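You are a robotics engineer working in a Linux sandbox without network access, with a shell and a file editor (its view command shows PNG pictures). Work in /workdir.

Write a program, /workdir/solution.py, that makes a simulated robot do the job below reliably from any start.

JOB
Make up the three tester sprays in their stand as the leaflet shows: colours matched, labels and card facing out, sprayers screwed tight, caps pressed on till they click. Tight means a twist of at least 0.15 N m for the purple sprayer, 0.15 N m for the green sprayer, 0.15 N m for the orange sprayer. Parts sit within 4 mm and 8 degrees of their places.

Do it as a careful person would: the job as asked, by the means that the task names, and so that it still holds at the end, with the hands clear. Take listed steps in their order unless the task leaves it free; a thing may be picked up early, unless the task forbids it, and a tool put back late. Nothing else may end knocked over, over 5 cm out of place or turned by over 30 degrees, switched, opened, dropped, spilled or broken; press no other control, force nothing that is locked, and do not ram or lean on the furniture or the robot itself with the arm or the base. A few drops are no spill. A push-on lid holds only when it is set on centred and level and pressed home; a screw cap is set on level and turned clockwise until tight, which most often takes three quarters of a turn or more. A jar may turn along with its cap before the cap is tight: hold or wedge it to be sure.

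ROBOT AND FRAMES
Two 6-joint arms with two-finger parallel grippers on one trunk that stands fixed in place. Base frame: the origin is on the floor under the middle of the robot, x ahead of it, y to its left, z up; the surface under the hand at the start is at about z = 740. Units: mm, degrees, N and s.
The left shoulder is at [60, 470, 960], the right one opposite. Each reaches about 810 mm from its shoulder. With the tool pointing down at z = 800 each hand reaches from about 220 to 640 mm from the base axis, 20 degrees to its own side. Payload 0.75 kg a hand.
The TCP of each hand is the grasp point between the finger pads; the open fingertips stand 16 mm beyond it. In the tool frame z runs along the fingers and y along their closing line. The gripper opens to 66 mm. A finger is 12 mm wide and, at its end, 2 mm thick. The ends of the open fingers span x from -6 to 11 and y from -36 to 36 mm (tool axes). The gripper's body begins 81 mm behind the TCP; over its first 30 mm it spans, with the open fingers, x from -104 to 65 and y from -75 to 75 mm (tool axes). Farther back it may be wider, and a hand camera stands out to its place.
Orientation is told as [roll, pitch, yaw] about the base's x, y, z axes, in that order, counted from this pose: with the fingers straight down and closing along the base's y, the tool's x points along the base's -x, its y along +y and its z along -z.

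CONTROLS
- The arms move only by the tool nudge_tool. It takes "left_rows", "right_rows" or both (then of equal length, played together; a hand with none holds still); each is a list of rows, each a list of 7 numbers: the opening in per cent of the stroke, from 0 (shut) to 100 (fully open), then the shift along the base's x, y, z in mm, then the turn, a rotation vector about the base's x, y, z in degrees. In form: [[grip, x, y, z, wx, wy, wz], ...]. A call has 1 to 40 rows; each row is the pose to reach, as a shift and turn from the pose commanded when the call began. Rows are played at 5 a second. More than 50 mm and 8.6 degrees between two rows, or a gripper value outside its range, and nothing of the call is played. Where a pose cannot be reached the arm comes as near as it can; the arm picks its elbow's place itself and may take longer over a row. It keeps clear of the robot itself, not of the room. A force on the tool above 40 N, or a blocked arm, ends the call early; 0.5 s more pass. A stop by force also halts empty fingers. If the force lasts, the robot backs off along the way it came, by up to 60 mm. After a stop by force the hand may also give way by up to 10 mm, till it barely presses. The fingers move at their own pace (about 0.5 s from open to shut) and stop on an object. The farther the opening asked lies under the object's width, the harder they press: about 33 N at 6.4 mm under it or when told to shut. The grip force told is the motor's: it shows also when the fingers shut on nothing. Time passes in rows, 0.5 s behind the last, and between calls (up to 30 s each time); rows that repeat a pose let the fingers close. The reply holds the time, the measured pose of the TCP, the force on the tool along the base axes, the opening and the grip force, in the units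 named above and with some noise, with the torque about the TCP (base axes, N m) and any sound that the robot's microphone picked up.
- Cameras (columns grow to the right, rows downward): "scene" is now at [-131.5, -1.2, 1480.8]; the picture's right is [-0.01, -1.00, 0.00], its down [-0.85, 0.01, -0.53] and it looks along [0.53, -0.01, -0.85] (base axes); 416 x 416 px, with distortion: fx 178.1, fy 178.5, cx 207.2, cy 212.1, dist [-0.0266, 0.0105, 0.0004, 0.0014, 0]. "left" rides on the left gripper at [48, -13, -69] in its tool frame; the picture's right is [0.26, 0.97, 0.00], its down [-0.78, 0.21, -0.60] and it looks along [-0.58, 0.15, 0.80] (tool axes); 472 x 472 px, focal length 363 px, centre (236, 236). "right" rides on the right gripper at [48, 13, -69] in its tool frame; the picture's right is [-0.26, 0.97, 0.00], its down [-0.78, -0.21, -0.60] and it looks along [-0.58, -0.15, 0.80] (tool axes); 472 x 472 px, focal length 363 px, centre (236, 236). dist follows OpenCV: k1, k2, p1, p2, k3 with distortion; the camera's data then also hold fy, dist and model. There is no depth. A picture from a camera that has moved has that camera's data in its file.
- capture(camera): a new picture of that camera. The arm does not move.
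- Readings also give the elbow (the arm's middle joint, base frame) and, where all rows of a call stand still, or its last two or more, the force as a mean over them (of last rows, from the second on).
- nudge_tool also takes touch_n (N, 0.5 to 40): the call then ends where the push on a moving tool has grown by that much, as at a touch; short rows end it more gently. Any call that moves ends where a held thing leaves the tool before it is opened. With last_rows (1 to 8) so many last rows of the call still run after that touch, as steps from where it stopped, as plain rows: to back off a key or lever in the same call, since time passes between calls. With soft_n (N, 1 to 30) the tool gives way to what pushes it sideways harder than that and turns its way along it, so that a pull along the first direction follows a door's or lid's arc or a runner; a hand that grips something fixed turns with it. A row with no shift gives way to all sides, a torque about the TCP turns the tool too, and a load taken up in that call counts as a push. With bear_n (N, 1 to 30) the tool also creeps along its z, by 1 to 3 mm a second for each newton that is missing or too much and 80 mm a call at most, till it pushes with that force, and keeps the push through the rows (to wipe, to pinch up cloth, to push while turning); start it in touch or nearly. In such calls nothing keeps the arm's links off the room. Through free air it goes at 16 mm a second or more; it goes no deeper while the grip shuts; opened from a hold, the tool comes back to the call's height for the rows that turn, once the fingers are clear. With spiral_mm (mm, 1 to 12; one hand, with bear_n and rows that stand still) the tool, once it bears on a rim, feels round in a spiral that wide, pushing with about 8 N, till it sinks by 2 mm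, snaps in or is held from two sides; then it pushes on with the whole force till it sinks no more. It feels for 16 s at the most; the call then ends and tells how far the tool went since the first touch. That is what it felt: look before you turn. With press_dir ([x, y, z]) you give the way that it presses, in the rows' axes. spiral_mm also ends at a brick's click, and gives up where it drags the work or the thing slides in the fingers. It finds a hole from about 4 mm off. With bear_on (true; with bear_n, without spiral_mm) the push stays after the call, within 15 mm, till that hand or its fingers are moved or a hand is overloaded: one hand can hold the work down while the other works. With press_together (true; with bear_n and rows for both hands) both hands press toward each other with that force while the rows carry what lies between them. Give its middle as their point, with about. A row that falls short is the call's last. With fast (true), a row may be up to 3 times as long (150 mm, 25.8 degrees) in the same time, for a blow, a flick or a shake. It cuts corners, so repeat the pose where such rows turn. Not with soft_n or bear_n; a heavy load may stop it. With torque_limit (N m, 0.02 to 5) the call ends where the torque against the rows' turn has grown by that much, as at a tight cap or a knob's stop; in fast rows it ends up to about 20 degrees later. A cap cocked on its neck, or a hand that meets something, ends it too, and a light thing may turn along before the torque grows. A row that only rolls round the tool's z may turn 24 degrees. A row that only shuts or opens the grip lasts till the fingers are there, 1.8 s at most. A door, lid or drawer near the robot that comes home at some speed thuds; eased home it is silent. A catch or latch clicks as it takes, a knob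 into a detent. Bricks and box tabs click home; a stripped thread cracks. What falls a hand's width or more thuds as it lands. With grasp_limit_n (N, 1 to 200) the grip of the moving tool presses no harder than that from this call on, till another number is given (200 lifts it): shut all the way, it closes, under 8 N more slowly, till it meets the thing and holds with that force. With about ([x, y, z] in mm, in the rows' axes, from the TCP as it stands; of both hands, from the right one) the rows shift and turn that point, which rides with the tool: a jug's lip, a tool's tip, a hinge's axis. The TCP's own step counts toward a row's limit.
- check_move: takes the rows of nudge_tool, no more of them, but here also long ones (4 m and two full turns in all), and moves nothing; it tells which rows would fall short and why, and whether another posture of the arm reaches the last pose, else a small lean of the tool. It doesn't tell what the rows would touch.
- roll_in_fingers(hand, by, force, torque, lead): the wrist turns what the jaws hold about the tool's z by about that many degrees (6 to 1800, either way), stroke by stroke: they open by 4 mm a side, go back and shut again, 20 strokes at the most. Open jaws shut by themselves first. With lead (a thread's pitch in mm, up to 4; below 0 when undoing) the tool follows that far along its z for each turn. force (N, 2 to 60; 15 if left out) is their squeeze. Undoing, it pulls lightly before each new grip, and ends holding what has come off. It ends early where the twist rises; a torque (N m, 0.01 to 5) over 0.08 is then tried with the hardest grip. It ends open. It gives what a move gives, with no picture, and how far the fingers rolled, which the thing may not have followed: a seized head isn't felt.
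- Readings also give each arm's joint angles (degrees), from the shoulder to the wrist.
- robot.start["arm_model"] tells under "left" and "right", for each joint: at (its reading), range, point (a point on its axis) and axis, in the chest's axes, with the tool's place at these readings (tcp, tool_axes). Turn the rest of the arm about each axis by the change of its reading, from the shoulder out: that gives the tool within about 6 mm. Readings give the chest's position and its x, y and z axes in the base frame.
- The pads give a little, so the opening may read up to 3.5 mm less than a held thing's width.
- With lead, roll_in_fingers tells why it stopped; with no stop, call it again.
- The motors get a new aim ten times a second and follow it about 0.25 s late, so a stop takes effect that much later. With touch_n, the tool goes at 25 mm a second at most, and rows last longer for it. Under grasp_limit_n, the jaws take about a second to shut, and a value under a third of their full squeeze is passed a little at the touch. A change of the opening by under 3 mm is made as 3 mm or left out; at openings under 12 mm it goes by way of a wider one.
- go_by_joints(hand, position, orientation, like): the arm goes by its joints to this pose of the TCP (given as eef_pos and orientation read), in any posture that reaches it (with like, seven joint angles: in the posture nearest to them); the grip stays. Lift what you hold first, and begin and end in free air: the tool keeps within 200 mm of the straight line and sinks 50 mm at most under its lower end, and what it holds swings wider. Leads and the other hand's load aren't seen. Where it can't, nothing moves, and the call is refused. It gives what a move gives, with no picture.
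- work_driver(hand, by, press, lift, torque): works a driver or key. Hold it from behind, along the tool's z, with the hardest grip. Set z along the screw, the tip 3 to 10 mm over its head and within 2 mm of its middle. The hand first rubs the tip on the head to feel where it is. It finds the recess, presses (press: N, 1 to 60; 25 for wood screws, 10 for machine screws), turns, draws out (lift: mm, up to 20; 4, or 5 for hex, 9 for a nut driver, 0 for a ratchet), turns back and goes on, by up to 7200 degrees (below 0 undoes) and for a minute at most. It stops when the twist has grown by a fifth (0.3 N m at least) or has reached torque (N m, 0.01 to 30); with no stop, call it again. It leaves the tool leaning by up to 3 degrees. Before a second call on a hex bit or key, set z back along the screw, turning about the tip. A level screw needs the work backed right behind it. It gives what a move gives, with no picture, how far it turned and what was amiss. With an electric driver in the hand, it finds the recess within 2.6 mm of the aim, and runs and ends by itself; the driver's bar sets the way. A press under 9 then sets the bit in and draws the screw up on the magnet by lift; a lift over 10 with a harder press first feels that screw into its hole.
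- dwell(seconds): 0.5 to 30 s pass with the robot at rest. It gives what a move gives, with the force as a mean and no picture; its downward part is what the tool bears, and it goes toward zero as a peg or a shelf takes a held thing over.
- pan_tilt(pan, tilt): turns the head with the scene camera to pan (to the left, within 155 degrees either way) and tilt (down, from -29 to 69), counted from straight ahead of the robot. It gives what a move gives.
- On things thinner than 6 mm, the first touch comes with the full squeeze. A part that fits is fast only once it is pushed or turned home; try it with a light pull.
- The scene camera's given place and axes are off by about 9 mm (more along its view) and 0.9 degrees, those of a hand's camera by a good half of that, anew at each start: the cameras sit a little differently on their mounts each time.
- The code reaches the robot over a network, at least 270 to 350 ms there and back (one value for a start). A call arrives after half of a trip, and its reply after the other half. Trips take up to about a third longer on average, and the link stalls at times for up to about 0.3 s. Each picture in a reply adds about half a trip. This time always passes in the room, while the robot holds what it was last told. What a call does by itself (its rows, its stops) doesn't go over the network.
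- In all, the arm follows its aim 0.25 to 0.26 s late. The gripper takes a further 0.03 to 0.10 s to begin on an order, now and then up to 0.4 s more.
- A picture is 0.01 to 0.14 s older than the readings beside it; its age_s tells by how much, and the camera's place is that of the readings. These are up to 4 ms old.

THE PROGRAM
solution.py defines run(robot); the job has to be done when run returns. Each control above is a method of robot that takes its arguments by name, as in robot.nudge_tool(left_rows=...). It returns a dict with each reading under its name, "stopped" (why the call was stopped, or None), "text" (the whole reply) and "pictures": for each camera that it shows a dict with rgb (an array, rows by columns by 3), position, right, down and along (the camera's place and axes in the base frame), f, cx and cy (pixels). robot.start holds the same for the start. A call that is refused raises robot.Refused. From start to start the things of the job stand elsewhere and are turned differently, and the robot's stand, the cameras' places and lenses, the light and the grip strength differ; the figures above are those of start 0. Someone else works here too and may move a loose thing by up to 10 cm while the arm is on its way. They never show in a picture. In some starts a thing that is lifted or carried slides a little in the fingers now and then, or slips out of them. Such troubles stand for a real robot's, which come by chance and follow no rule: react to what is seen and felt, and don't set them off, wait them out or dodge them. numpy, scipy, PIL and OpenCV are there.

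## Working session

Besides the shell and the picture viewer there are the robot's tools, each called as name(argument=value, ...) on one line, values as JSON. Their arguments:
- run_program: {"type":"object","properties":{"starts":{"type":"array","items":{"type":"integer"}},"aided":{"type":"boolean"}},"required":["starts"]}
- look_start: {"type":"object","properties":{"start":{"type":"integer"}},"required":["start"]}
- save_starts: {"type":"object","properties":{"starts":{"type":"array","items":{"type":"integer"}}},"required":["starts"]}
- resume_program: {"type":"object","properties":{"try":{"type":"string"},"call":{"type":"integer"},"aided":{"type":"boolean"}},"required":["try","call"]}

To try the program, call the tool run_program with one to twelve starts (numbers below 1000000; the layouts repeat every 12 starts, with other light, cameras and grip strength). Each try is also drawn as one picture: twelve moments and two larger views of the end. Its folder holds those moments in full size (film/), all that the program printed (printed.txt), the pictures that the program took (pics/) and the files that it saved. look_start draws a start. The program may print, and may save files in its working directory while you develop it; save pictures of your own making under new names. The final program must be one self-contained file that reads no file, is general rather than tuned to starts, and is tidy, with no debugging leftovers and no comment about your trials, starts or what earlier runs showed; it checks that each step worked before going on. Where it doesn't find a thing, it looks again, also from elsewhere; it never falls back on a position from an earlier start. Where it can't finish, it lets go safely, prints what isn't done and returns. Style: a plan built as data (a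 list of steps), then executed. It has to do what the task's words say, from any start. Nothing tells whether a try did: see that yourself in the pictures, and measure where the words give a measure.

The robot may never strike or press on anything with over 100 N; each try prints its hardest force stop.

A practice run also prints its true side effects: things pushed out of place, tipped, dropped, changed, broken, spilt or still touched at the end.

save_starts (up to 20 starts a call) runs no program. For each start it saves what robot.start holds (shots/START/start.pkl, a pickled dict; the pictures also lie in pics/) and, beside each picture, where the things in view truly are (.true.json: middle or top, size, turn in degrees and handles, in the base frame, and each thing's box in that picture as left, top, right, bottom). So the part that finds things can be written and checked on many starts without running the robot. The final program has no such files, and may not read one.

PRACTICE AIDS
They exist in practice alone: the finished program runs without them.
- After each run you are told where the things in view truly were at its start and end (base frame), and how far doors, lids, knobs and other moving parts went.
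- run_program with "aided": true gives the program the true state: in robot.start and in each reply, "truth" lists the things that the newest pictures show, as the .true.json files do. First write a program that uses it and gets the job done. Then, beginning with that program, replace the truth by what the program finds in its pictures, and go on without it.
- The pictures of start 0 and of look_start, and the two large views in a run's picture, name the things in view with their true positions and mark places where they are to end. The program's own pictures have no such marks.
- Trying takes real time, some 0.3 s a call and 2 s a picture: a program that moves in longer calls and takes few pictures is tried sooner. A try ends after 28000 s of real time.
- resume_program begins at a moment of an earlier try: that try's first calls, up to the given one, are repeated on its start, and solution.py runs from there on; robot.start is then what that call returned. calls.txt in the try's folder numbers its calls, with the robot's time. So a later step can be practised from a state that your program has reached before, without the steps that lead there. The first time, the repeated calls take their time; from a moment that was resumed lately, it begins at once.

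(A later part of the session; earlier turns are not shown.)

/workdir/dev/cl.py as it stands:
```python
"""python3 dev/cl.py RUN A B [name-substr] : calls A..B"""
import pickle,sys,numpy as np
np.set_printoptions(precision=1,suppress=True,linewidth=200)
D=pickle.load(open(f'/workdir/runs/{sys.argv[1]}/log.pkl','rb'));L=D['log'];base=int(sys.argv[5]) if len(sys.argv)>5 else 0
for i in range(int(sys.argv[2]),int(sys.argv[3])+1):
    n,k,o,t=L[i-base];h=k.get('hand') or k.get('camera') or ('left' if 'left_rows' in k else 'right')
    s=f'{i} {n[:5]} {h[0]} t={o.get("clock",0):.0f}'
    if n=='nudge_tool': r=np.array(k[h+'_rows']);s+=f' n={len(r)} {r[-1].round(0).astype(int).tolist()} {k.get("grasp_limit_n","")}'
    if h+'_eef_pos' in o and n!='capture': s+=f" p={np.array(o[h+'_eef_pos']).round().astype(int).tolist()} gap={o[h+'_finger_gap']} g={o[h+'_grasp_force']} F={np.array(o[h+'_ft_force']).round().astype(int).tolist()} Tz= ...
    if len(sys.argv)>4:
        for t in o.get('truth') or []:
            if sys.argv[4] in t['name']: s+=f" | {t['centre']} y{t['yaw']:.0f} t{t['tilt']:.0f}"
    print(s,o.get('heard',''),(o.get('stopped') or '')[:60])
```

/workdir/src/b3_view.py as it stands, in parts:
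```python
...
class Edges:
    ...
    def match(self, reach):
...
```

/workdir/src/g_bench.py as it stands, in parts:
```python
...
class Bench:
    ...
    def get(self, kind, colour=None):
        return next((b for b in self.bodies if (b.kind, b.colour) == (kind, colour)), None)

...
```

```bash
cd /workdir; awk 'NR>8 && NR<50' runs/025_start103/out.txt | cut -c1-260; python3 dev/cl.py 025_start103 96 134 lime
```

```text
[89] down  height=14.00 off=[-0.5  0.9 -0.9] force=[ 0.9 -0.8  0.4]
[90] down  height=5.75 off=[-1.1  0.9 -0.5] force=[-0.3 -0.9  0.5]
[91] down  height=-2.50 off=[-0.5  0.4  2.5] force=[-4.1  3.2  5.2]
[93] measure purple bottle k=0 score=0.89 both=[0.8, 0.75] moved=[-0.2 -0.1  0.2 -0.  -0.1 -0.1] shift=[ 0.2 -0.  -0.2] gap=21.00 TRUE mine-[ 0.8 -2.1  0. ] tilt 0/0.2 yaw -89/-90
[93] seated purple bottle miss=[ 0.1 -0.2  0.3] TRUE mine-[ 0.8 -2.1  0. ] tilt 0/0.2 yaw -89/-90
[98] put purple bottle score=0.85 off=[-0.2 -0.   0.3] lean=0.37 TRUE mine-[ 0.7 -1.8  0.3] tilt 0/0.4 yaw -89/-88
== 98 place bottle 0 t=201
[98] route green bottle cost=inf hand=left lean=170.00 to=[638.3 -11.4 740. ] TRUE mine-[-0.1 -1.7  0. ] tilt 0/0.9 yaw 17/13
[98] last resort green bottle cost=3.68 hand=right TRUE mine-[-0.1 -1.7  0. ] tilt 0/0.9 yaw 17/13
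[103] approach green bottle score=0.84 latest=0.73 n=65 moved=[ 0.3 -0.3 -0.  -0.2 -0.4  0.2] TRUE mine-[-0.2 -1.9  0. ] tilt 0/0.5 yaw 17/14
[109] measure green bottle k=1 score=0.66 both=0 moved=[-0.9 -9.8  2.2  3.7 -0.7 -6.1] shift=[0. 0. 0.] gap=21.30 TRUE mine-[-0.4 -2.6 -0.4] tilt 11/10.6 yaw 20/15
[110] measure green bottle k=0 score=0.82 both=0 moved=[-0.3  0.   0.4 -0.1 -0.1 -0.1] shift=[0. 0. 0.] gap=21.30 TRUE mine-[ 0.1 -2.2 -0.8] tilt 11/10.7 yaw 20/16
Setback: the right arm has no clear way.
[112] measure green bottle k=0 score=0.83 both=0 moved=[-1.1 -0.6  1.3 -1.5 -0.1 -2.3] shift=[0. 0. 0.] gap=21.30 TRUE mine-[ 0.9 -2.6 -1.2] tilt 11/10.5 yaw 20/18
[114] measure green bottle k=0 score=0.86 both=0 moved=[ 0.1  0.7 -0.  -1.2  0.2 -0.8] shift=[0. 0. 0.] gap=21.30 TRUE mine-[ 1.1 -2.  -0.8] tilt 11/10.7 yaw 20/20
[116] measure green bottle k=0 score=0.87 both=0 moved=[-0.7  0.4  0.8 -0.8 -0.4 -0.5] shift=[0. 0. 0.] gap=21.30 TRUE mine-[ 1.5 -1.4 -0.7] tilt 11/10.9 yaw 20/20
== 125 recovered t=252
[134] locate green bottle score=0.22 TRUE mine-[-51.8  -6.   48. ] tilt 42/15.4 yaw -14/19
[145] route orange bottle cost=10.98 hand=right lean=60.00 to=[ 550.  -136.9  746. ] TRUE mine-[ 1.  -2.   0.4] tilt 0/0.5 yaw -5/-6
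[150] approach orange bottle score=0.75 latest=0.62 n=95 moved=[ 0.9  0.2 -1.2 -0.2 -0.1 -0.3] TRUE mine-[ 1.7 -1.7 -0.8] tilt 0/0.3 yaw -5/-6
[156] measure orange bottle k=0 score=0.87 both=0 moved=[ 1.   0.3 -1.6 -0.3  1.7 -0.1] shift=[0. 0. 0.] gap=21.00 TRUE mine-[ 0.5 -1.9 -0.4] tilt 0/1.9 yaw -8/-6
[162] measure orange bottle k=0 score=0.84 both=[0.76, 0.77] moved=[-1.  -1.2  1.8  3.4 -1.4  1.1] shift=[ 0.5  0.3 -0.7] gap=21.00 TRUE mine-[ 0.6 -1.5 -1. ] tilt 2/1.6 yaw -93/-94
[168] measure orange bottle k=0 score=0.86 both=[0.77, 0.76] moved=[-0.1  0.1  0.3 -0.9 -0.1 -0.3] shift=[ 0.   0.4 -0.4] gap=21.00 TRUE mine-[ 0.4 -2.1 -1.4] tilt 0/0.2 yaw -89/-90
[172] down  height=20.00 off=[0.4 0.  1.8] force=[-1.9 -1.1  1.1]
[173] down  height=14.00 off=[ 0.1 -0.9  1.3] force=[0.1 0.6 0.4]
[174] down  height=5.75 off=[ 0.1 -1.6 -0.2] force=[-2.1 -1.9  1.1]
[175] down  height=-2.50 off=[ 1.3 -0.9  3.7] force=[-0.7 -1.6  4.6]
[177] measure orange bottle k=0 score=0.84 both=[0.78, 0.75] moved=[ 0.6 -0.2 -1.1  0.3  0.8 -0.1] shift=[0.4 0.2 0.1] gap=21.00 TRUE mine-[ 0.6 -1.8 -0.6] tilt 0/0.6 yaw -89/-90
[177] seated orange bottle miss=[-1.2 -0.4 -0.7] TRUE mine-[ 0.6 -1.8 -0.6] tilt 0/0.6 yaw -89/-90
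[182] put orange bottle score=0.79 off=[-0.5  0.1 -0.2] lean=0.13 TRUE mine-[ 0.5 -1.8 -0.2] tilt 0/0.1 yaw -89/-90
== 182 place bottle 2 t=396
[284] spotted bottle 
[290] locate bottle score=0.35
[335] spotted bottle 
[343] locate bottle score=0.29
[343] spotted bottle 
[351] locate bottle score=0.26
[369] spotted bottle 
[375] locate bottle score=0.48
[383] route bottle cost=inf hand=left lean=170.00 to=[ 764.6 -652.1  757.1]
[383] last resort bottle cost=inf hand=None
96 nudge l t=201 n=4 [100, -1, -4, 35, -1, 0, 0]  p=[534, 36, 898] gap=66.1 g=0.0 F=[0, 1, -2] Tz=0.01 | [639.0, -10.0, 786.0] y17 t0  
97 captu l t=0 | [639.0, -10.0, 786.0] y17 t0  
98 captu r t=0 | [639.0, -10.0, 786.0] y17 t0  
99 nudge l t=210 n=21 [100, -224, 438, 136, 15, 29, 42]  p=[315, 468, 1064] gap=66.1 g=0.0 F=[0, -1, 0] Tz=-0.02 | [639.0, -10.0, 786.0] y17 t0  
100 nudge r t=214 n=14 [100, 209, 65, 10, 43, 15, -35]  p=[616, -28, 918] gap=66.1 g=0.0 F=[-5, -4, 0] Tz=0.0 | [639.0, -10.0, 786.0] y17 t0  
101 captu r t=0 | [639.0, -10.0, 786.0] y17 t0  
102 nudge r t=217 n=6 [79, 0, -2, -60, -1, 1, 0]  p=[616, -28, 866] gap=52.1 g=0.1 F=[1, 1, 1] Tz=-0.04 | [639.0, -10.0, 786.0] y17 t0  
103 captu r t=0 | [639.0, -10.0, 786.0] y17 t0  
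104 nudge r t=219 n=3 [79, 9, 16, -9, 0, -1, 0]  p=[626, -17, 850] gap=52.1 g=0.1 F=[-5, -4, 0] Tz=0.01 | [639.0, -10.0, 786.0] y17 t0  
105 nudge r t=220 n=3 [79, 9, 4, -10, 0, 0, 0]  p=[632, -12, 839] gap=52.1 g=0.1 F=[-5, -5, 1] Tz=0.02 | [639.0, -10.0, 786.0] y17 t0  
106 nudge r t=222 n=2 [79, -1, 1, 0, 0, 0, 0]  p=[633, -12, 840] gap=52.1 g=0.1 F=[-1, -1, 1] Tz=0.01 | [639.0, -10.0, 786.0] y17 t0  
107 nudge r t=224 n=6 [0, 2, -1, 9, 1, -1, 0] 28 p=[634, -12, 838] gap=23.0 g=26.1 F=[3, 2, 1] Tz=-0.01 | [639.0, -8.0, 786.0] y18 t2  
108 nudge r t=226 n=5 [0, 0, 0, 59, 1, -1, 0]  p=[634, -13, 882] gap=21.3 g=24.9 F=[0, 0, -1] Tz=0.01 | [637.0, -3.0, 829.0] y20 t11  
109 captu r t=0 | [637.0, -3.0, 829.0] y20 t11  
110 captu r t=0 | [637.0, -3.0, 830.0] y20 t11  
111 nudge r t=229 n=3 [0, -2, -2, -10, -1, 2, 0]  p=[632, -14, 888] gap=21.3 g=24.5 F=[-3, -3, -1] Tz=-0.01 | [635.0, -3.0, 835.0] y20 t11  
112 captu r t=0 | [635.0, -3.0, 835.0] y20 t11  
113 nudge r t=231 n=2 [0, -2, 0, -5, 0, 1, 0]  p=[632, -14, 888] gap=21.3 g=24.2 F=[0, 0, 0] Tz=0.01 | [634.0, -4.0, 835.0] y20 t11  
114 captu r t=0 | [634.0, -4.0, 835.0] y20 t11  
115 nudge r t=234 n=2 [0, -1, -1, 1, 0, 0, 0]  p=[630, -14, 886] gap=21.3 g=24.7 F=[0, 0, 0] Tz=-0.01 | [633.0, -4.0, 832.0] y20 t11  
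116 captu r t=0 | [632.0, -5.0, 832.0] y20 t11  
117 nudge r t=237 n=2 [0, -1, 0, -3, 0, 1, 0]  p=[630, -15, 887] gap=21.3 g=25.0 F=[-2, -2, 1] Tz=0.01 | [632.0, -4.0, 834.0] y20 t11  
118 nudge r t=239 n=3 [57, -1, 0, 5, 0, 0, 0] 200 p=[629, -15, 894] gap=37.2 g=0.0 F=[-4, -3, 0] Tz=-0.02 | [683.0, 1.0, 786.0] y-14 t42  
119 nudge r t=240 n=5 [57, -16, -20, 40, 0, 0, 0]  p=[609, -29, 921] gap=37.2 g=0.2 F=[5, 5, 0] Tz=-0.01 | [683.0, 1.0, 786.0] y-14 t42  
120 nudge r t=242 n=4 [100, -4, 6, 16, -1, 1, 0]  p=[609, -29, 951] gap=66.1 g=0.1 F=[-5, -5, -1] Tz=-0.01 | [683.0, 1.0, 786.0] y-14 t42  
121 go_by l t=243 p=[314, 469, 1063] gap=66.1 g=0.0 F=[1, -1, 0] Tz=0.04 | [683.0, 1.0, 786.0] y-14 t42  
122 nudge l t=245 n=3 [100, 2, -1, 1, 0, 0, 0] 200 p=[314, 469, 1063] gap=66.1 g=0.0 F=[-2, 0, -2] Tz=0.0 | [683.0, 1.0, 786.0] y-14 t42  
123 nudge r t=250 n=21 [100, -295, -443, 100, -24, 34, -15]  p=[316, -467, 1065] gap=66.1 g=0.0 F=[2, 0, 1] Tz=-0.03 | [683.0, 1.0, 786.0] y-14 t42  
124 go_by r t=251 p=[316, -468, 1063] gap=66.1 g=0.1 F=[3, 0, 1] Tz=-0.02 | [683.0, 1.0, 786.0] y-14 t42  
125 nudge r t=252 n=3 [100, 2, 2, 2, 0, 0, 1] 200 p=[315, -468, 1063] gap=66.1 g=0.2 F=[0, -1, -1] Tz=0.0 | [683.0, 1.0, 786.0] y-14 t42  
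126 nudge r t=258 n=22 [100, 276, 444, -126, 64, 5, -62]  p=[590, -26, 925] gap=66.1 g=0.1 F=[-3, -2, 0] Tz=0.01 | [683.0, 1.0, 786.0] y-14 t42  
127 captu r t=0 | [683.0, 1.0, 786.0] y-14 t42  
128 nudge r t=265 n=24 [100, 58, -56, -32, 57, 90, -55]  p=[646, -81, 889] gap=66.1 g=0.0 F=[-2, -1, 0] Tz=0.06 | [683.0, 1.0, 786.0] y-14 t42  
129 captu r t=0 | [683.0, 1.0, 786.0] y-14 t42  
130 nudge r t=273 n=25 [100, -163, -223, 132, -59, -74, 86]  p=[489, -301, 1029] gap=66.1 g=0.0 F=[2, 0, 0] Tz=-0.05 | [683.0, 1.0, 786.0] y-14 t42  
131 nudge r t=277 n=16 [100, -173, -167, 24, -34, -6, 58]  p=[315, -469, 1063] gap=66.1 g=0.0 F=[2, 1, 1] Tz=-0.03 | [683.0, 1.0, 786.0] y-14 t42  
132 nudge l t=283 n=25 [100, 303, -389, -150, 45, -48, -101]  p=[615, 84, 901] gap=66.1 g=0.0 F=[-2, 4, 1] Tz=0.05 | [683.0, 1.0, 786.0] y-14 t42  
133 nudge l t=284 n=2 [100, -7, -25, -8, 1, -2, -5]  p=[609, 58, 892] gap=66.1 g=0.1 F=[-3, 3, 0] Tz=0.1 | [683.0, 1.0, 786.0] y-14 t42  
134 captu l t=0 | [683.0, 1.0, 786.0] y-14 t42  
```

```bash
cd /workdir; python3 dev/lk.py 3 025_start103:101,110o,116o,127,129,134 025_start102:102,104,112,145,147,150o; ls runs/025_start103 runs/025_start103/film | head -30
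```

```text
runs/025_start103:
calls.txt
film
film.png
log.pkl
out.txt
pics
printed.txt
solution.py

runs/025_start103/film:
00_0s.png
01_53s.png
02_114s.png
03_234s.png
04_378s.png
05_608s.png
06_990s.png
07_1221s.png
08_1509s.png
09_1857s.png
10_2289s.png
11_2714s.pngTraceback (most recent call last):
  File "/workdir/dev/lk.py", line 18, in <module>
    v=L[int(c.rstrip('o'))];im=draw(v,v.bodies if c.endswith('o') else [],1,c.endswith('o'));cv2.putText(im,c,(5,20),0,.6,(255,255,0),2);ims.append(im)
      ~^^^^^^^^^^^^^^^^^^^^
  File "/workdir/dev/lk.py", line 9, in __missing__
    k=s.calls.index(c);l=D['looks'][k];v=View(l['hand'],loadpic(fs[k]),l['gap']);v.T=l['T'];v.tool=l['tool'];v.call=c
ValueError: 145 is not in list
```

View /workdir/m.png

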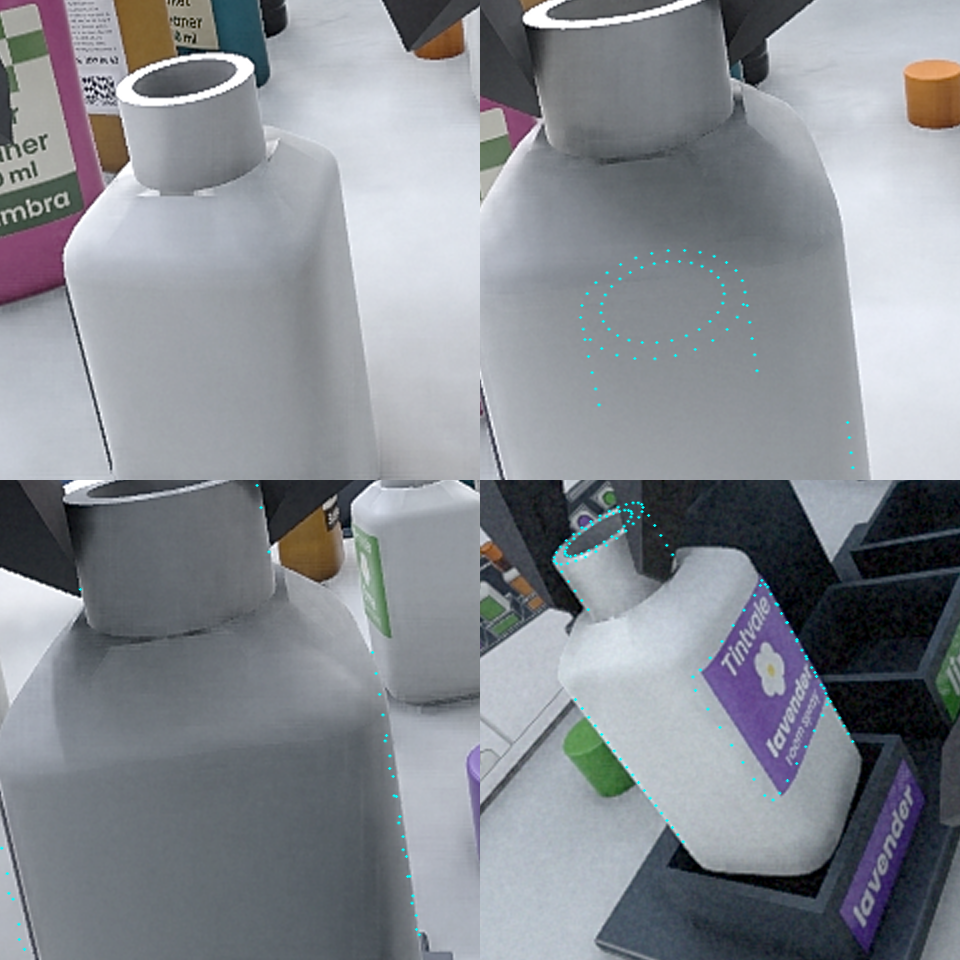

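```bash
cd /workdir; python3 dev/lk.py 3 025_start103:101,110o,116o,127,129,134 025_start102:102,112,150o
```

```text
(no output)
```

View /workdir/m.png

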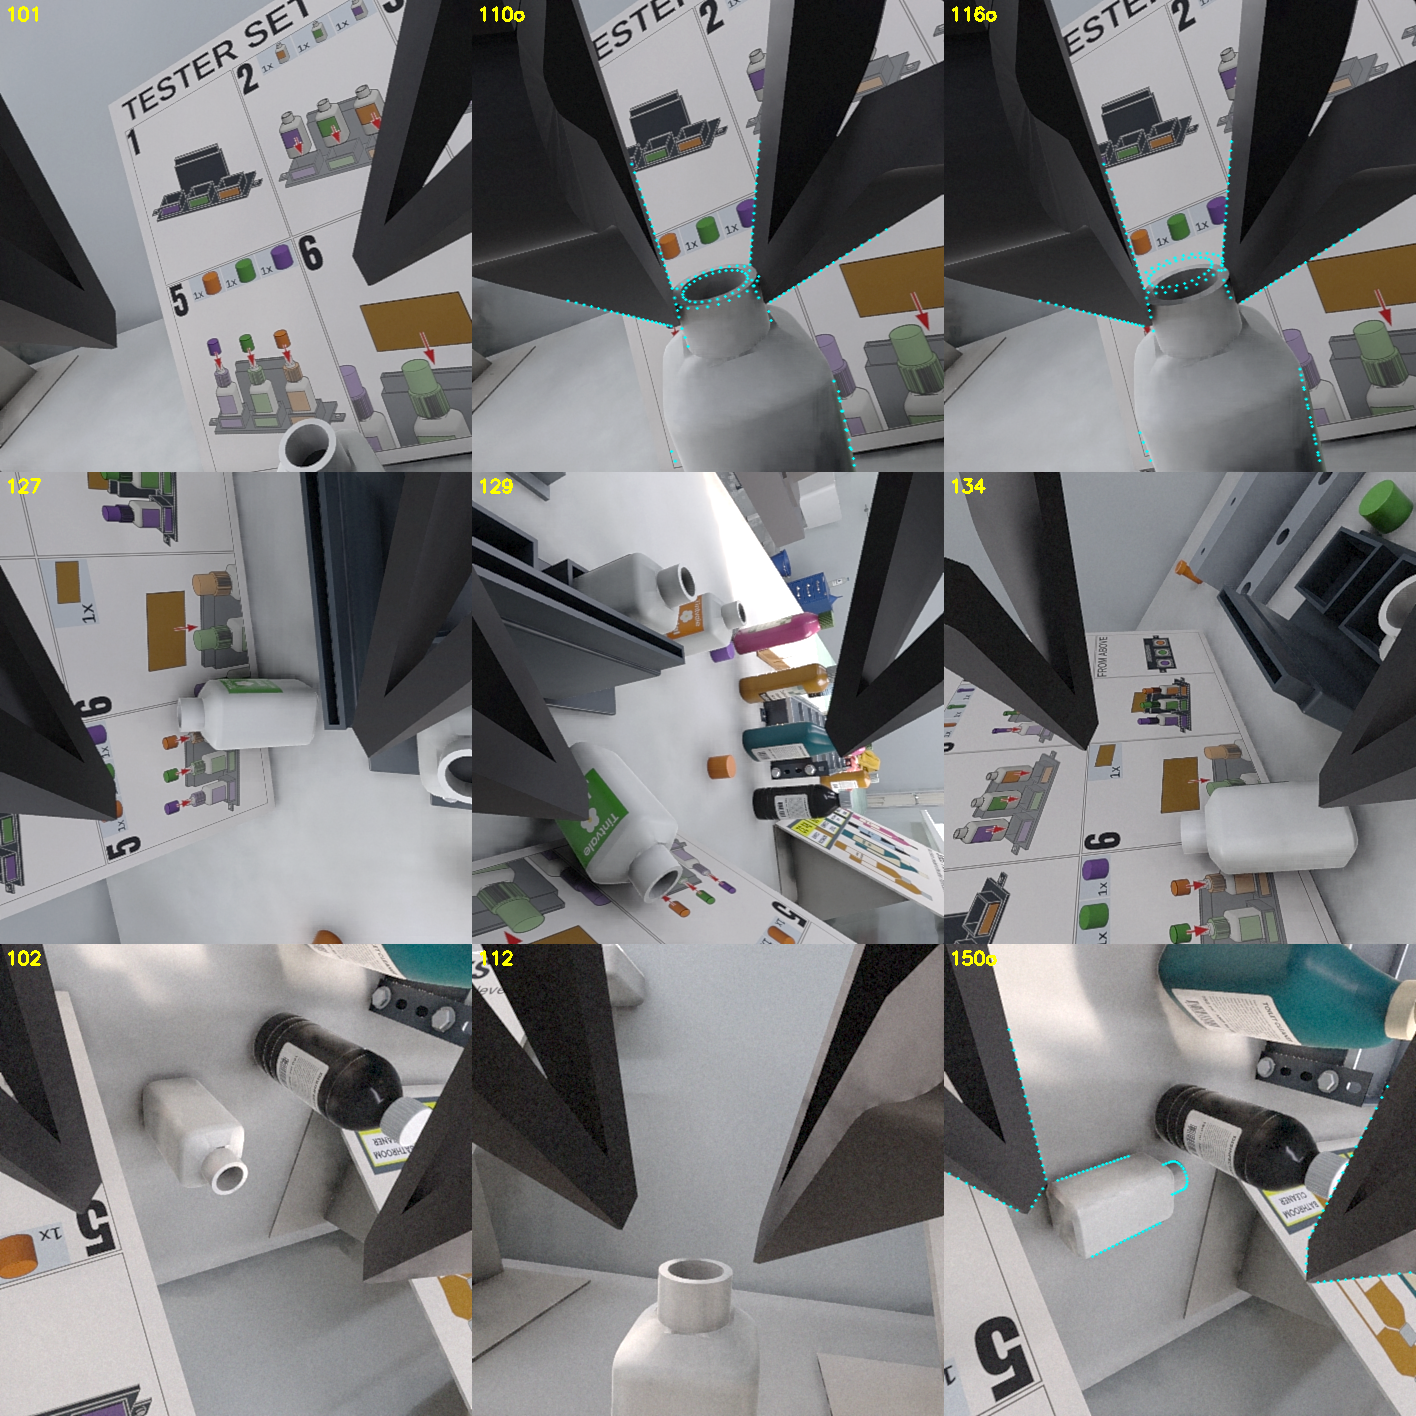

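```bash
cd /workdir; for r in 019_start78 020_start90 019_start79 020_start91; do echo $r; grep -E "last resort|route (green )?bottle|Setback" runs/$r/out.txt | cut -c1-160 | head -8; done; python3 - <<'EOF'
import json,glob
for s in (6,7):
    seen={}
    for f in glob.glob(f'/workdir/shots/{s}/**/*.true.json',recursive=True):
        d=json.load(open(f)); d=d if isinstance(d,list) else d.get('things',d)
        for t in d: seen[t['name']]=t
    print(s,[(n,t.get('centre')) for n,t in seen.items() if 'bottle' in n or 'leaflet' in n or 'stand' in n])
EOF
python3 dev/cl.py 025_start102 0 3 lime;  python3 dev/cl.py 025_start103 0 3 lime
```

```text
019_start78
[132] route bottle cost=inf hand=left lean=90.00 to=[768.1 274.4 739.4]
[132] last resort bottle cost=5.30 hand=left
[159] route green bottle cost=11.61 hand=left lean=0.00 to=[270.  60. 740.] TRUE mine-[ 6.4 -2.5  0. ] tilt 0/0.1 yaw 93/90
[181] route green bottle cost=5.97 hand=right lean=20.00 to=[554.8 -62.9 746. ] TRUE mine-[ 5.9 -0.6  0.5] tilt 0/0.2 yaw -47/-46
020_start90
[134] route bottle cost=inf hand=left lean=170.00 to=[767.5 275.3 739.4]
[134] last resort bottle cost=4.23 hand=left
[165] route green bottle cost=12.77 hand=left lean=0.00 to=[330. 140. 740.] TRUE mine-[ 2.6 -3.7  0.4] tilt 0/0.7 yaw 143/135
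[188] route green bottle cost=6.50 hand=right lean=30.00 to=[554.5 -62.2 746. ] TRUE mine-[ 5.8 -0.2  0.5] tilt 0/0.3 yaw -90/-90
Setback: the green sprayer is not as it was.
019_start79
[98] route green bottle cost=inf hand=left lean=90.00 to=[639.1 -10.  740.3] TRUE mine-[ 0.5 -0.3  0.3] tilt 0/0.7 yaw 17/16
[98] last resort green bottle cost=5.34 hand=right TRUE mine-[ 0.5 -0.3  0.3] tilt 0/0.7 yaw 17/16
[124] route green bottle cost=7.93 hand=right lean=20.00 to=[550.8 -60.7 746. ] TRUE mine-[ 1.8  0.8 -0.4] tilt 0/0.2 yaw 95/94
Setback: the right arm stopped in row 7 (right hand): the held thing left the tool; the commanded pose is now the measured one.
Setback: the orange bottle is nowhere to be seen.
Setback: the orange bottle is nowhere to be seen.
Setback: the orange bottle is nowhere to be seen.
Setback: the orange bottle is nowhere to be seen.
020_start91
[100] route green bottle cost=inf hand=left lean=170.00 to=[639.3 -10.2 740. ] TRUE mine-[ 0.8 -1.4 -0. ] tilt 0/0.7 yaw 17/14
[100] last resort green bottle cost=5.60 hand=right TRUE mine-[ 0.8 -1.4 -0. ] tilt 0/0.7 yaw 17/14
[129] route green bottle cost=6.78 hand=right lean=20.00 to=[551.1 -60.7 746. ] TRUE mine-[ 1.1 -0.9  0. ] tilt 0/0.1 yaw 94/88
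6 [('lavender tester bottle', [381.0, 191.0, 786.0]), ('lime tester bottle', [762.0, 279.0, 786.0]), ('sandal tester bottle', [530.0, 173.0, 786.0]), ('trial floor cleaner bottle', [465.0, 360.0, 813.0]), ('trial bathroom cleaner bottle', [545.0, 360.0, 813.0]), ('trial toilet cleaner bottle', [630.0, 356.0, 815.0])]
7 [('lavender tester bottle', [369.0, 46.0, 786.0]), ('lime tester bottle', [639.0, -9.0, 786.0]), ('sandal tester bottle', [528.0, 124.0, 786.0]), ('trial floor cleaner bottle', [465.0, 360.0, 813.0]), ('trial bathroom cleaner bottle', [545.0, 360.0, 813.0])]
0 start r t=0 p=[330, -125, 1052] gap=66.0 g=0.1 F=[0, 0, 0] Tz=-0.02 | [762.0, 279.0, 786.0] y96 t0  
1 go_by l t=2 p=[316, 468, 1063] gap=66.0 g=0.1 F=[2, 0, 1] Tz=0.09 | [762.0, 279.0, 786.0] y96 t0  
2 go_by r t=4 p=[316, -469, 1064] gap=66.0 g=0.1 F=[2, 0, 1] Tz=-0.05 | [762.0, 279.0, 786.0] y96 t0  
3 nudge l t=7 n=11 [100, -29, -276, -41, 11, 19, -46]  p=[284, 196, 1021] gap=66.0 g=0.0 F=[-2, 2, -1] Tz=-0.02 | [762.0, 279.0, 786.0] y96 t0  
0 start r t=0 p=[313, -165, 1075] gap=66.1 g=0.0 F=[-1, 1, -1] Tz=-0.02 | [639.0, -10.0, 786.0] y17 t0  
1 go_by l t=2 p=[316, 469, 1064] gap=66.1 g=0.1 F=[1, -1, 1] Tz=0.0 | [639.0, -10.0, 786.0] y17 t0  
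2 go_by r t=4 p=[316, -469, 1064] gap=66.1 g=0.1 F=[1, 1, 2] Tz=-0.04 | [639.0, -10.0, 786.0] y17 t0  
3 nudge l t=7 n=11 [100, -29, -276, -41, 11, 19, -46]  p=[284, 194, 1021] gap=66.1 g=0.0 F=[-3, 2, -1] Tz=-0.03 | [639.0, -10.0, 786.0] y17 t0  
```

```bash
cd /workdir; grep -n -A45 "route card" runs/025_start102/out.txt | cut -c1-230 | head -70
```

```text
256:[1216] route card cost=9.28 hand=right lean=50.00 to=[606.3 -62.4 823. ]
257-[1222] approach card score=0.63 latest=0.39 n=38 moved=[-0.3 -0.1  0.1  0.1 -0.1  0.3] TRUE mine-[ 4.6 -2.1  1.4] tilt 2/0.5 yaw -90/-90
258-[1229] measure card k=0 score=0.76 both=0 moved=[-0.3  0.  -0.1 -0.1 -0.3  0.1] shift=[0. 0. 0.] gap=0.80 TRUE mine-[ 4.7 -2.9  0.2] tilt 1/0.7 yaw -90/-90
259-   [1230] stopped: stopped in row 11 (right hand): the held thing left the tool; the commanded pose is now the measured one
260-Setback: the right arm stopped in row 11 (right hand): the held thing left the tool; the commanded pose is now the measured one.
261-[1232] measure card k=0 score=0.27 both=0 moved=[-0.1 -1.2  0.2  1.8  0.1  1. ] shift=[0. 0. 0.] gap=0.00 TRUE mine-[ 56.5  -5.3 202.3] tilt 83/3.7 yaw -90/-84
262-[1238] measure card k=1 score=0.39 both=[0.39, 0.6] moved=[ 1.2  1.1 11.4  0.5  0.   0.4] shift=[0.4 1.  0.9] gap=0.00 TRUE mine-[-39.9  -4.6  62.7] tilt 83/0.6 yaw -90/-90
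263-[1244] measure card k=0 score=0.54 both=[0.42, 0.67] moved=[ 2.9  1.4  2.7 -0.3  0.6 -0.9] shift=[0.4 1.3 1.1] gap=0.00 TRUE mine-[-41.4  -9.8  49.7] tilt 83/1.0 yaw -90/-90
264-[1249] down  height=15.00 off=[-1.9 -1.2 -1.4] force=[-1.6 -0.7  1.5]
265-[1250] down  height=9.00 off=[-1.2 -1.2 -1.8] force=[-2.3 -0.5  1.6]
266-[1251] down  height=3.25 off=[-0.7 -0.7 -0.1] force=[-1.5 -0.7  0.8]
267-[1252] down  height=-2.50 off=[-1.2 -0.3 -1.5] force=[-2.4 -0.3  1.5]
268-[1254] measure card k=1 score=0.57 both=[0.48, 0.75] moved=[ 2.6  4.8  2.8 -3.4  0.  -4.3] shift=[0.  1.5 1.3] gap=0.00 TRUE mine-[-39.7 -10.2  25.5] tilt 83/5.4 yaw -90/-90
269-[1254] seated card miss=[ 4.2  3.1 -3.4] TRUE mine-[-39.7 -10.2  25.5] tilt 83/5.4 yaw -90/-90
270-[1257] measure card k=0 score=0.40 both=[0.33, 0.61] moved=[-0.9 -1.3 -1.2  1.1 -2.6  0.5] shift=[-0.   2.2  0. ] gap=0.00 TRUE mine-[-38.7  -9.1  52.9] tilt 83/4.9 yaw -90/-90
271-[1263] measure card k=0 score=0.45 both=[0.35, 0.64] moved=[ 4.2 -0.1  0.9  1.2  0.2  1. ] shift=[0.6 1.4 0.5] gap=0.00 TRUE mine-[-38.6 -10.1  53.3] tilt 83/0.8 yaw -90/-90
272-[1265] down  height=15.00 off=[-1.  -0.6 -0.6] force=[-1.7 -1.5  1.1]
273-[1266] down  height=9.00 off=[1.1 0.1 0.6] force=[-1.3  0.2  0.6]
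274-[1267] down  height=3.25 off=[1.1 0.6 2.1] force=[-1.6 -0.7  0.9]
275-[1268] down  height=-2.50 off=[-1.2 -0.3 -0.9] force=[-2.2 -0.6  1.6]
276-[1270] measure card k=1 score=0.56 both=[0.46, 0.76] moved=[ 1.2  4.9  1.7 -3.2  0.1 -4.1] shift=[ 0.2 -0.   0.7] gap=0.00 TRUE mine-[-38.9 -11.7  24.5] tilt 83/5.3 yaw -90/-90
277-[1270] seated card miss=[ 4.8  3.2 -3.8] TRUE mine-[-38.9 -11.7  24.5] tilt 83/5.3 yaw -90/-90
278-[1273] measure card k=0 score=0.44 both=[0.33, 0.71] moved=[-0.5 -1.1  2.2  1.1  0.4  0.9] shift=[0.  1.5 0.7] gap=0.00 TRUE mine-[-38.4 -10.7  46.8] tilt 83/3.8 yaw -90/-90
279-[1279] measure card k=0 score=0.41 both=[0.35, 0.64] moved=[ 4.2  1.7  1.8 -0.2 -0.2 -0.6] shift=[0.7 1.5 0.7] gap=0.00 TRUE mine-[-39.2  -9.6  53.1] tilt 83/0.8 yaw -90/-90
280-[1282] down  height=15.00 off=[-1.2  0.  -2.1] force=[0.1 0.6 0.4]
281-[1283] down  height=9.00 off=[-0.6  0.5 -0.3] force=[-1.6 -0.3  1.3]
282-[1284] down  height=3.25 off=[-1.2  0.7  0.9] force=[-2.2 -1.2  1. ]
283-[1285] down  height=-2.50 off=[-0.4  0.8 -0.5] force=[-2.3 -0.4  1.9]
284-[1287] measure card k=0 score=0.54 both=[0.46, 0.77] moved=[ 0.9  2.5  1.8 -2.1 -0.  -3. ] shift=[-0.2 -0.   0.8] gap=0.00 TRUE mine-[-38.3 -12.   23.9] tilt 83/4.1 yaw -90/-90
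285-[1287] seated card miss=[ 5.1  2.8 -4.5] TRUE mine-[-38.3 -12.   23.9] tilt 83/4.1 yaw -90/-90
286-[1290] measure card k=0 score=0.44 both=[0.34, 0.63] moved=[ 5.3 -0.7  2.  -0.6 -0.  -1. ] shift=[0.3 2.  0.2] gap=0.00 TRUE mine-[-41.6  -8.4  52.7] tilt 83/4.8 yaw -90/-90
287-[1296] measure card k=0 score=0.47 both=[0.38, 0.66] moved=[ 2.7 -1.9  1.1  2.4  0.2  3.3] shift=[0.5 0.5 0.8] gap=0.00 TRUE mine-[-41.5 -10.2  50.8] tilt 83/4.0 yaw -90/-90
288-[1300] down  height=15.00 off=[ 0.5 -0.3  0.4] force=[-1.8 -0.2  1.1]
289-[1301] down  height=9.00 off=[-0.2 -0.4 -0.3] force=[-2.9 -0.4  0.8]
290-[1302] down  height=3.25 off=[-0.2  0.2  0.2] force=[-1.5 -1.3  2.3]
291-[1303] down  height=-2.50 off=[0.5 0.2 0.2] force=[-2.2 -0.9  0.9]
292-[1305] measure card k=1 score=0.45 both=[0.39, 0.75] moved=[-1.6  7.1  3.3 -4.8  0.4 -5.7] shift=[-0.3  0.   0.1] gap=0.00 TRUE mine-[-36.3 -12.3  21.9] tilt 83/7.8 yaw -90/-90
293-[1305] seated card miss=[ 9.   2.5 -5.7] TRUE mine-[-36.3 -12.3  21.9] tilt 83/7.8 yaw -90/-90
294-[1308] measure card k=1 score=0.44 both=[0.32, 0.73] moved=[-0.6 -4.   1.5  3.9 -0.1  4. ] shift=[-0.1  0.3  0.3] gap=0.00 TRUE mine-[-37.6 -11.8  45.5] tilt 83/2.3 yaw -90/-90
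295-[1314] measure card k=0 score=0.46 both=[0.36, 0.74] moved=[ 2.3 -1.6  3.   0.1  0.3 -0.1] shift=[0.4 0.1 0.7] gap=0.00 TRUE mine-[-43.9 -10.4  50.7] tilt 83/0.3 yaw -90/-90
296-[1317] down  height=15.00 off=[0.8 0.3 0.5] force=[-2.8 -1.5  1.4]
297-[1318] down  height=9.00 off=[0.  1.  1.2] force=[1.6 0.6 1.5]
298-[1319] down  height=3.25 off=[-0.3  0.2 -0.5] force=[-2.2 -1.   0.5]
299-[1320] down  height=-2.50 off=[ 0.6 -0.1  0. ] force=[-2.2 -1.   1.6]
300-[1322] measure card k=1 score=0.43 both=[0.38, 0.77] moved=[ 1.7 -6.1  2.8  5.1 -0.3  5.5] shift=[ 0.1 -0.1  0.9] gap=0.00 TRUE mine-[-43.4 -11.3  26.2] tilt 83/7.5 yaw -90/-90
301-[1322] seated card miss=[-5.7  3.8 -2.2] TRUE mine-[-43.4 -11.3  26.2] tilt 83/7.5 yaw -90/-90
```

```bash
cd /workdir; python3 dev/cl.py 025_start102 1222 1232 card; python3 - <<'EOF'
import glob,re
for f in sorted(glob.glob('/workdir/runs/0[12][0-9]_start*/out.txt')):
    n=0;o=[];last=''
    for l in open(f):
        m=re.match(r'\[(\d+)\] approach (\w+ ?\w*) score',l)
        if m: n+=1;last=m.group(2)
        if 'Setback' in l and ('left the tool' in l or 'no longer' in l): o.append(f"{n}:{last}:{'L' if 'left the tool' in l else 'N'}")
    if n: print(f.split('/')[-2],n,o)
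EOF
```

```text
1222 captu r t=0 | [449.0, -60.0, 772.0] y-90 t2 | [452.0, 492.0, 770.0] y-90 t2 | [452.0, 584.0, 770.0] y-90 t2  
1223 nudge r t=2675 n=3 [47, -1, 19, -13, 0, 0, 1]  p=[461, -122, 814] gap=30.5 g=0.0 F=[-2, -2, 2] Tz=0.05 | [449.0, -60.0, 772.0] y-90 t2 | [452.0, 492.0, 770.0] y-90 t2 | [452.0, 584.0, 770.0] y-90 t2  
1224 nudge r t=2676 n=2 [47, 2, -5, 9, 0, 0, -1]  p=[462, -123, 814] gap=30.5 g=0.0 F=[3, 1, -2] Tz=0.02 | [449.0, -60.0, 772.0] y-90 t2 | [452.0, 492.0, 770.0] y-90 t2 | [452.0, 584.0, 770.0] y-90 t2  
1225 nudge r t=2678 n=3 [47, -2, 16, -17, 0, 0, 1]  p=[461, -112, 805] gap=30.5 g=0.0 F=[-3, 0, 1] Tz=0.03 | [449.0, -60.0, 772.0] y-90 t2 | [452.0, 492.0, 770.0] y-90 t2 | [452.0, 584.0, 770.0] y-90 t2  
1226 nudge r t=2680 n=6 [0, 0, -2, 4, 0, 0, 0] 20 p=[462, -112, 805] gap=0.8 g=5.1 F=[1, 1, 0] Tz=-0.02 | [449.0, -60.0, 773.0] y-90 t1 | [452.0, 492.0, 770.0] y-90 t2 | [452.0, 584.0, 770.0] y-90 t2  
1227 nudge r t=2682 n=6 [0, 1, 0, 0, 0, 0, 0] 20 p=[463, -112, 805] gap=0.8 g=4.9 F=[1, -1, 0] Tz=0.06 | [450.0, -60.0, 773.0] y-90 t1 | [452.0, 492.0, 770.0] y-90 t2 | [452.0, 584.0, 770.0] y-90 t2  
1228 nudge r t=2684 n=5 [0, -1, 0, 53, 0, 0, 0]  p=[462, -112, 851] gap=0.8 g=5.1 F=[0, 0, -1] Tz=-0.04 | [450.0, -59.0, 819.0] y-90 t1 | [452.0, 492.0, 770.0] y-90 t2 | [452.0, 584.0, 770.0] y-90 t2  
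1229 captu r t=0 | [450.0, -59.0, 819.0] y-90 t1 | [452.0, 492.0, 770.0] y-90 t2 | [452.0, 584.0, 770.0] y-90 t2  
1230 nudge r t=2689 n=14 [0, 145, -3, 69, 0, 1, 2]  p=[559, -105, 978] gap=0.0 g=0.0 F=[2, 0, 1] Tz=0.02 | [496.0, -47.0, 744.0] y-90 t83 | [452.0, 492.0, 770.0] y-90 t2 | [452.0, 584.0, 770.0] y-90 t2  stopped in row 11 (right hand): the held thing left the tool
1231 go_by r t=2690 p=[559, -105, 978] gap=0.0 g=0.1 F=[-2, -2, 0] Tz=-0.01 | [496.0, -47.0, 744.0] y-90 t83 | [452.0, 492.0, 770.0] y-90 t2 | [452.0, 584.0, 770.0] y-90 t2  
1232 captu r t=0 | [496.0, -47.0, 744.0] y-90 t83 | [452.0, 492.0, 770.0] y-90 t2 | [452.0, 584.0, 770.0] y-90 t2  
017_start60 22 []
017_start67 25 []
017_start71 25 []
019_start72 21 []
019_start73 18 ['1:orange sprayer:L', '3:green bottle:L']
019_start74 21 ['4:green bottle:L']
019_start75 22 []
019_start76 22 ['14:green sprayer:L', '17:orange sprayer:L', '18:green sprayer:L']
019_start77 24 []
019_start78 24 []
019_start79 16 ['5:orange bottle:L']
019_start80 24 []
019_start81 16 ['4:orange bottle:L']
019_start82 20 []
019_start83 22 ['2:bottle:L']
020_start84 24 []
020_start85 24 []
020_start86 26 []
020_start87 23 []
020_start88 25 []
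020_start89 24 []
020_start90 25 []
020_start91 23 []
020_start92 23 []
020_start93 26 ['10:green sprayer:L']
020_start94 20 []
020_start95 22 []
021_start79 2 []
022_start81 2 []
023_start74 4 []
024_start73 4 []
025_start100 24 []
025_start101 23 []
025_start102 19 ['2:bottle:L', '10:orange sprayer:N', '19:card:L']
025_start103 16 []
025_start104 27 ['18:orange sprayer:L']
025_start105 21 []
025_start106 24 []
025_start107 23 []
025_start96 22 []
025_start97 27 ['3:green bottle:L', '6:green bottle:L']
025_start98 24 []
025_start99 24 []
```

```bash
cd /workdir; python3 - <<'EOF'
import pickle,glob,numpy as np
for f in sorted(glob.glob('/workdir/runs/025_start*/log.pkl')):
    L=pickle.load(open(f,'rb'))['log'];o=[]
    for i,(n,k,r,t) in enumerate(L):
        if n=='nudge_tool' and 'grasp_limit_n' in k:
            h='left' if 'left_rows' in k else 'right'
            if k[h+'_rows'][-1][0]==0 and r[h+'_finger_gap']<7: o.append(f"{i}:{k['grasp_limit_n']}:{r[h+'_finger_gap']}/{r[h+'_grasp_force']}")
    print(f.split('/')[-2],*o)
EOF
cat src/b2_models.py | sed -n 1,200p
```

```text
025_start100 942:200:0.0/25.8 993:200:0.0/25.7 1045:200:0.0/25.1 1060:20:0.6/5.0 1061:20:0.6/4.7
025_start101 876:200:0.0/21.6 928:200:0.0/23.0 977:200:0.0/22.7 993:20:0.3/8.4 994:20:0.5/7.9
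025_start102 1104:200:0.0/19.2 1189:200:0.0/19.5 1226:20:0.8/5.1 1227:20:0.8/4.9
025_start103 664:20:2.8/20.7 876:200:0.0/25.9 963:200:0.0/25.8 999:20:0.8/3.5 1000:20:0.8/3.2
025_start104 917:20:2.8/22.7 1154:200:0.0/16.0 1204:200:0.0/15.8 1253:200:0.0/18.3 1268:20:0.7/4.9 1269:20:0.7/5.1
025_start105 630:20:2.9/20.3 905:200:0.0/26.3 956:200:0.0/22.8 1009:200:0.0/25.5 1024:20:0.7/1.1 1025:20:0.0/32.4
025_start106 880:200:0.0/15.9 932:200:0.0/16.6 982:200:0.0/16.1 999:20:0.0/21.1
025_start107 71:20:2.7/20.1 858:200:0.0/25.6 908:200:0.0/26.2 997:200:0.0/23.4 1013:20:0.6/3.5 1014:20:0.9/4.1
025_start96 869:200:0.0/25.6 921:200:0.0/22.3 972:200:0.0/23.5 992:20:0.0/33.1
025_start97 72:20:2.7/20.4 1126:200:0.0/23.1 1177:200:0.0/26.1 1226:200:0.0/22.8 1244:20:0.0/32.2
025_start98 104:28:0.0/17.6 946:200:0.0/26.3 999:200:0.0/25.9 1049:200:0.0/25.5 1066:20:0.7/3.1 1067:20:0.7/2.3
025_start99 784:20:2.9/20.4 976:200:0.0/23.7 1026:200:0.0/22.7 1077:200:0.0/26.1 1096:20:0.8/2.3 1097:20:0.8/1.7


def finger_shape(side):
    """A finger in the tool frame, with its inner tip at y = 0."""
    shape, mirror = Shape(), np.array([1, side, 1])
    shape.solid(mirror * [(-1.2, 0, 15.4), (8.6, 0, 15.4), (-1.2, 2, 15.4), (8.6, 2, 15.4), (-24.6, 6.5, -50),
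                          (21.8, 6.5, -50), (-24.6, 30.6, -50), (21.8, 30.6, -50)])
    shape.solid(mirror * np.array(list(itertools.product((-30, 28), (6, 31), (-75, -41)))))
    for a, b in (((0, 0, 15.4), (7.4, 0, 15.4)), ((-1.2, 0, 15.4), (-13.86, 3.5, -20)),
                 ((8.56, 2, 15.4), (15.72, 17.47, -20))):
        shape.line(mirror * a, mirror * b, pitch=2)
    return shape


def palm_shape():
    shape = Shape()
    for extent in (((-26, 19), (-80, 80), (-105, -77)), ((-115, -20), (-25, 25), (-134, -80)),
                   ((28, 70), (-29, 29), (-100, -65)), ((-42, 42), (-55, 55), (-240, -100))):
        shape.box(*extent, False, False)
    return shape


def limb_shape():
    shape = Shape()
    shape.cylinder(42, (-30, 330), rims=())
    return shape


FINGER, PALM, LIMB = {side: finger_shape(side) for side in (-1, 1)}, palm_shape(), limb_shape()
POCKET_YS, POCKET_FLOOR, POCKET_TOP = (75.0, 0.0, -75.0), 6.0, 30.0
SLOT_X, SLOT_FLOOR, SLOT_TOP = 51.2, 83.0, 102.0
FOOT_FLOOR = 5.0
NECK_TOP, FLANGE, COLLAR_TOP = 92.0, 36.0, 23.8


def stand_shape(colours):
    """Its origin is on the table under the middle pocket, and it faces -x."""
    shape = Shape()
    shape.box((-36.2, 61.8), (-115.1, 115.1), (0, 3.6), sides=False)
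    for side in (-1, 1):
        shape.box((0, 24), (side * 115, side * 137.1), (0, 3), False, False)
        shape.ring(4.8, 5.4, at=(11.9, side * 127.1), n=12)
    for y, colour in zip(POCKET_YS, colours):
        for wall in ((23.5, 27), (-27, -23.5)):
            shape.box(wall, (y - 27, y + 27), (0, POCKET_TOP), False, False)
            shape.box((-27, 27), np.add(wall, y), (0, POCKET_TOP), False, False)
        for half in (23.5, 27):
            shape.frame((-half, half), (y - half, y + half), POCKET_TOP)
        shape.patch(-27.3, (y - 23.4, y + 23.4), (8.4, 25.8), colour)
    shape.box((45, 57.2), (-59.7, 59.7), (0, 83))
    shape.box((46.3, 56), (-55.5, 55.5), (83, SLOT_TOP))
    shape.frame((48.8, 53.5), (-53, 53), SLOT_TOP)
    return shape


def foot_shape():
    shape = Shape()
    shape.box((-14.4, 14.4), (-58.4, 58.4), (0, 2.8), sides=False)
    shape.box((-4.8, 4.8), (-55.6, 55.6), (2.8, 24))
    return shape


def rack_shape(half_width, height, bore):
    shape = Shape()
    shape.box((-84.8, 84.8), (-half_width, half_width), (0, height))
    for x in (-60, 0, 60):
        shape.ring(bore, height, at=(x, 0), n=16)
    return shape


def card_shape():
    shape = Shape()
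    shape.box((-0.5, 0.5), (-50, 50), (0, 55), False, False)
    shape.patch(-0.6, (-49.9, 49.9), (27.8, 54), RED)
    shape.patch(0.6, (-50, 50), (0, 55), GREY)
    for a, b in itertools.pairwise([(-50, 27), (-50, 0), (50, 0), (50, 27)]):
        shape.line((-0.6, *a), (-0.6, *b))
    return shape


def bottle_shape(colour):
    """Its label faces -x and follows the round corners."""
    shape, flat, corner = Shape(), 12.3, 8.7
    middles = [rz(a) @ [flat, flat, 0] for a in (0, 90, 180, 270)]
    shape.solid([m + rz(90 * k + a)[:, 0] * corner + z * UP
                 for k, m in enumerate(middles) for a in (0, 30, 60, 90) for z in (0, 70)], corner)
    shape.limbs += [(*m[:2], corner, 6, 64, GREY) for m in middles]
    shape.cylinder(11.3, (76, NECK_TOP), rims=(1,))
    shape.ring(8.5, NECK_TOP)
    if colour is not None:
        bend = [(-19.9, 17.1), (-21.3, 13), (-21.3, -13), (-19.9, -17.1)]
        shape.loop([(*xy, 26.3) for xy in bend] + [(*xy, 63.6) for xy in bend[::-1]], colour)
    return shape


def cartridge_shape(colour):
    shape = Shape()
    shape.cylinder(7.6, (3, FLANGE), colour, rims=(0,))
    shape.cylinder(10.55, (FLANGE, 44), colour)
    shape.cylinder(5.7, (0, 3), colour, rims=(0,))
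    return shape


def sprayer_shape(colour):
    """Its origin is in the collar's open end."""
    shape = Shape()
    shape.cylinder(15.5, (0, COLLAR_TOP), colour)
    shape.cylinder(9.65, (COLLAR_TOP, 30), rims=(1,))
    shape.cylinder(7, (30, 43.4), rims=(1,))
    shape.cylinder(2.0, (-57, 0), rims=())
    return shape


def cap_shape(colour):
    """Its origin is in the open end."""
    shape = Shape()
    shape.cylinder(13.0, (0, 25), colour)
    return shape


SHAPES = {("foot", None): foot_shape(), ("low rack", None): rack_shape(18, 22, 8.3), ("card", None): card_shape(),
          ("high rack", None): rack_shape(22, 60, 4), ("stand", None): stand_shape((0, 1, 2)),
          ("bottle", None): bottle_shape(None)}
SHAPES.update({(kind, colour): make(colour) for colour in range(3) for kind, make in (
    ("bottle", bottle_shape), ("cartridge", cartridge_shape), ("sprayer", sprayer_shape), ("cap", cap_shape))})
```

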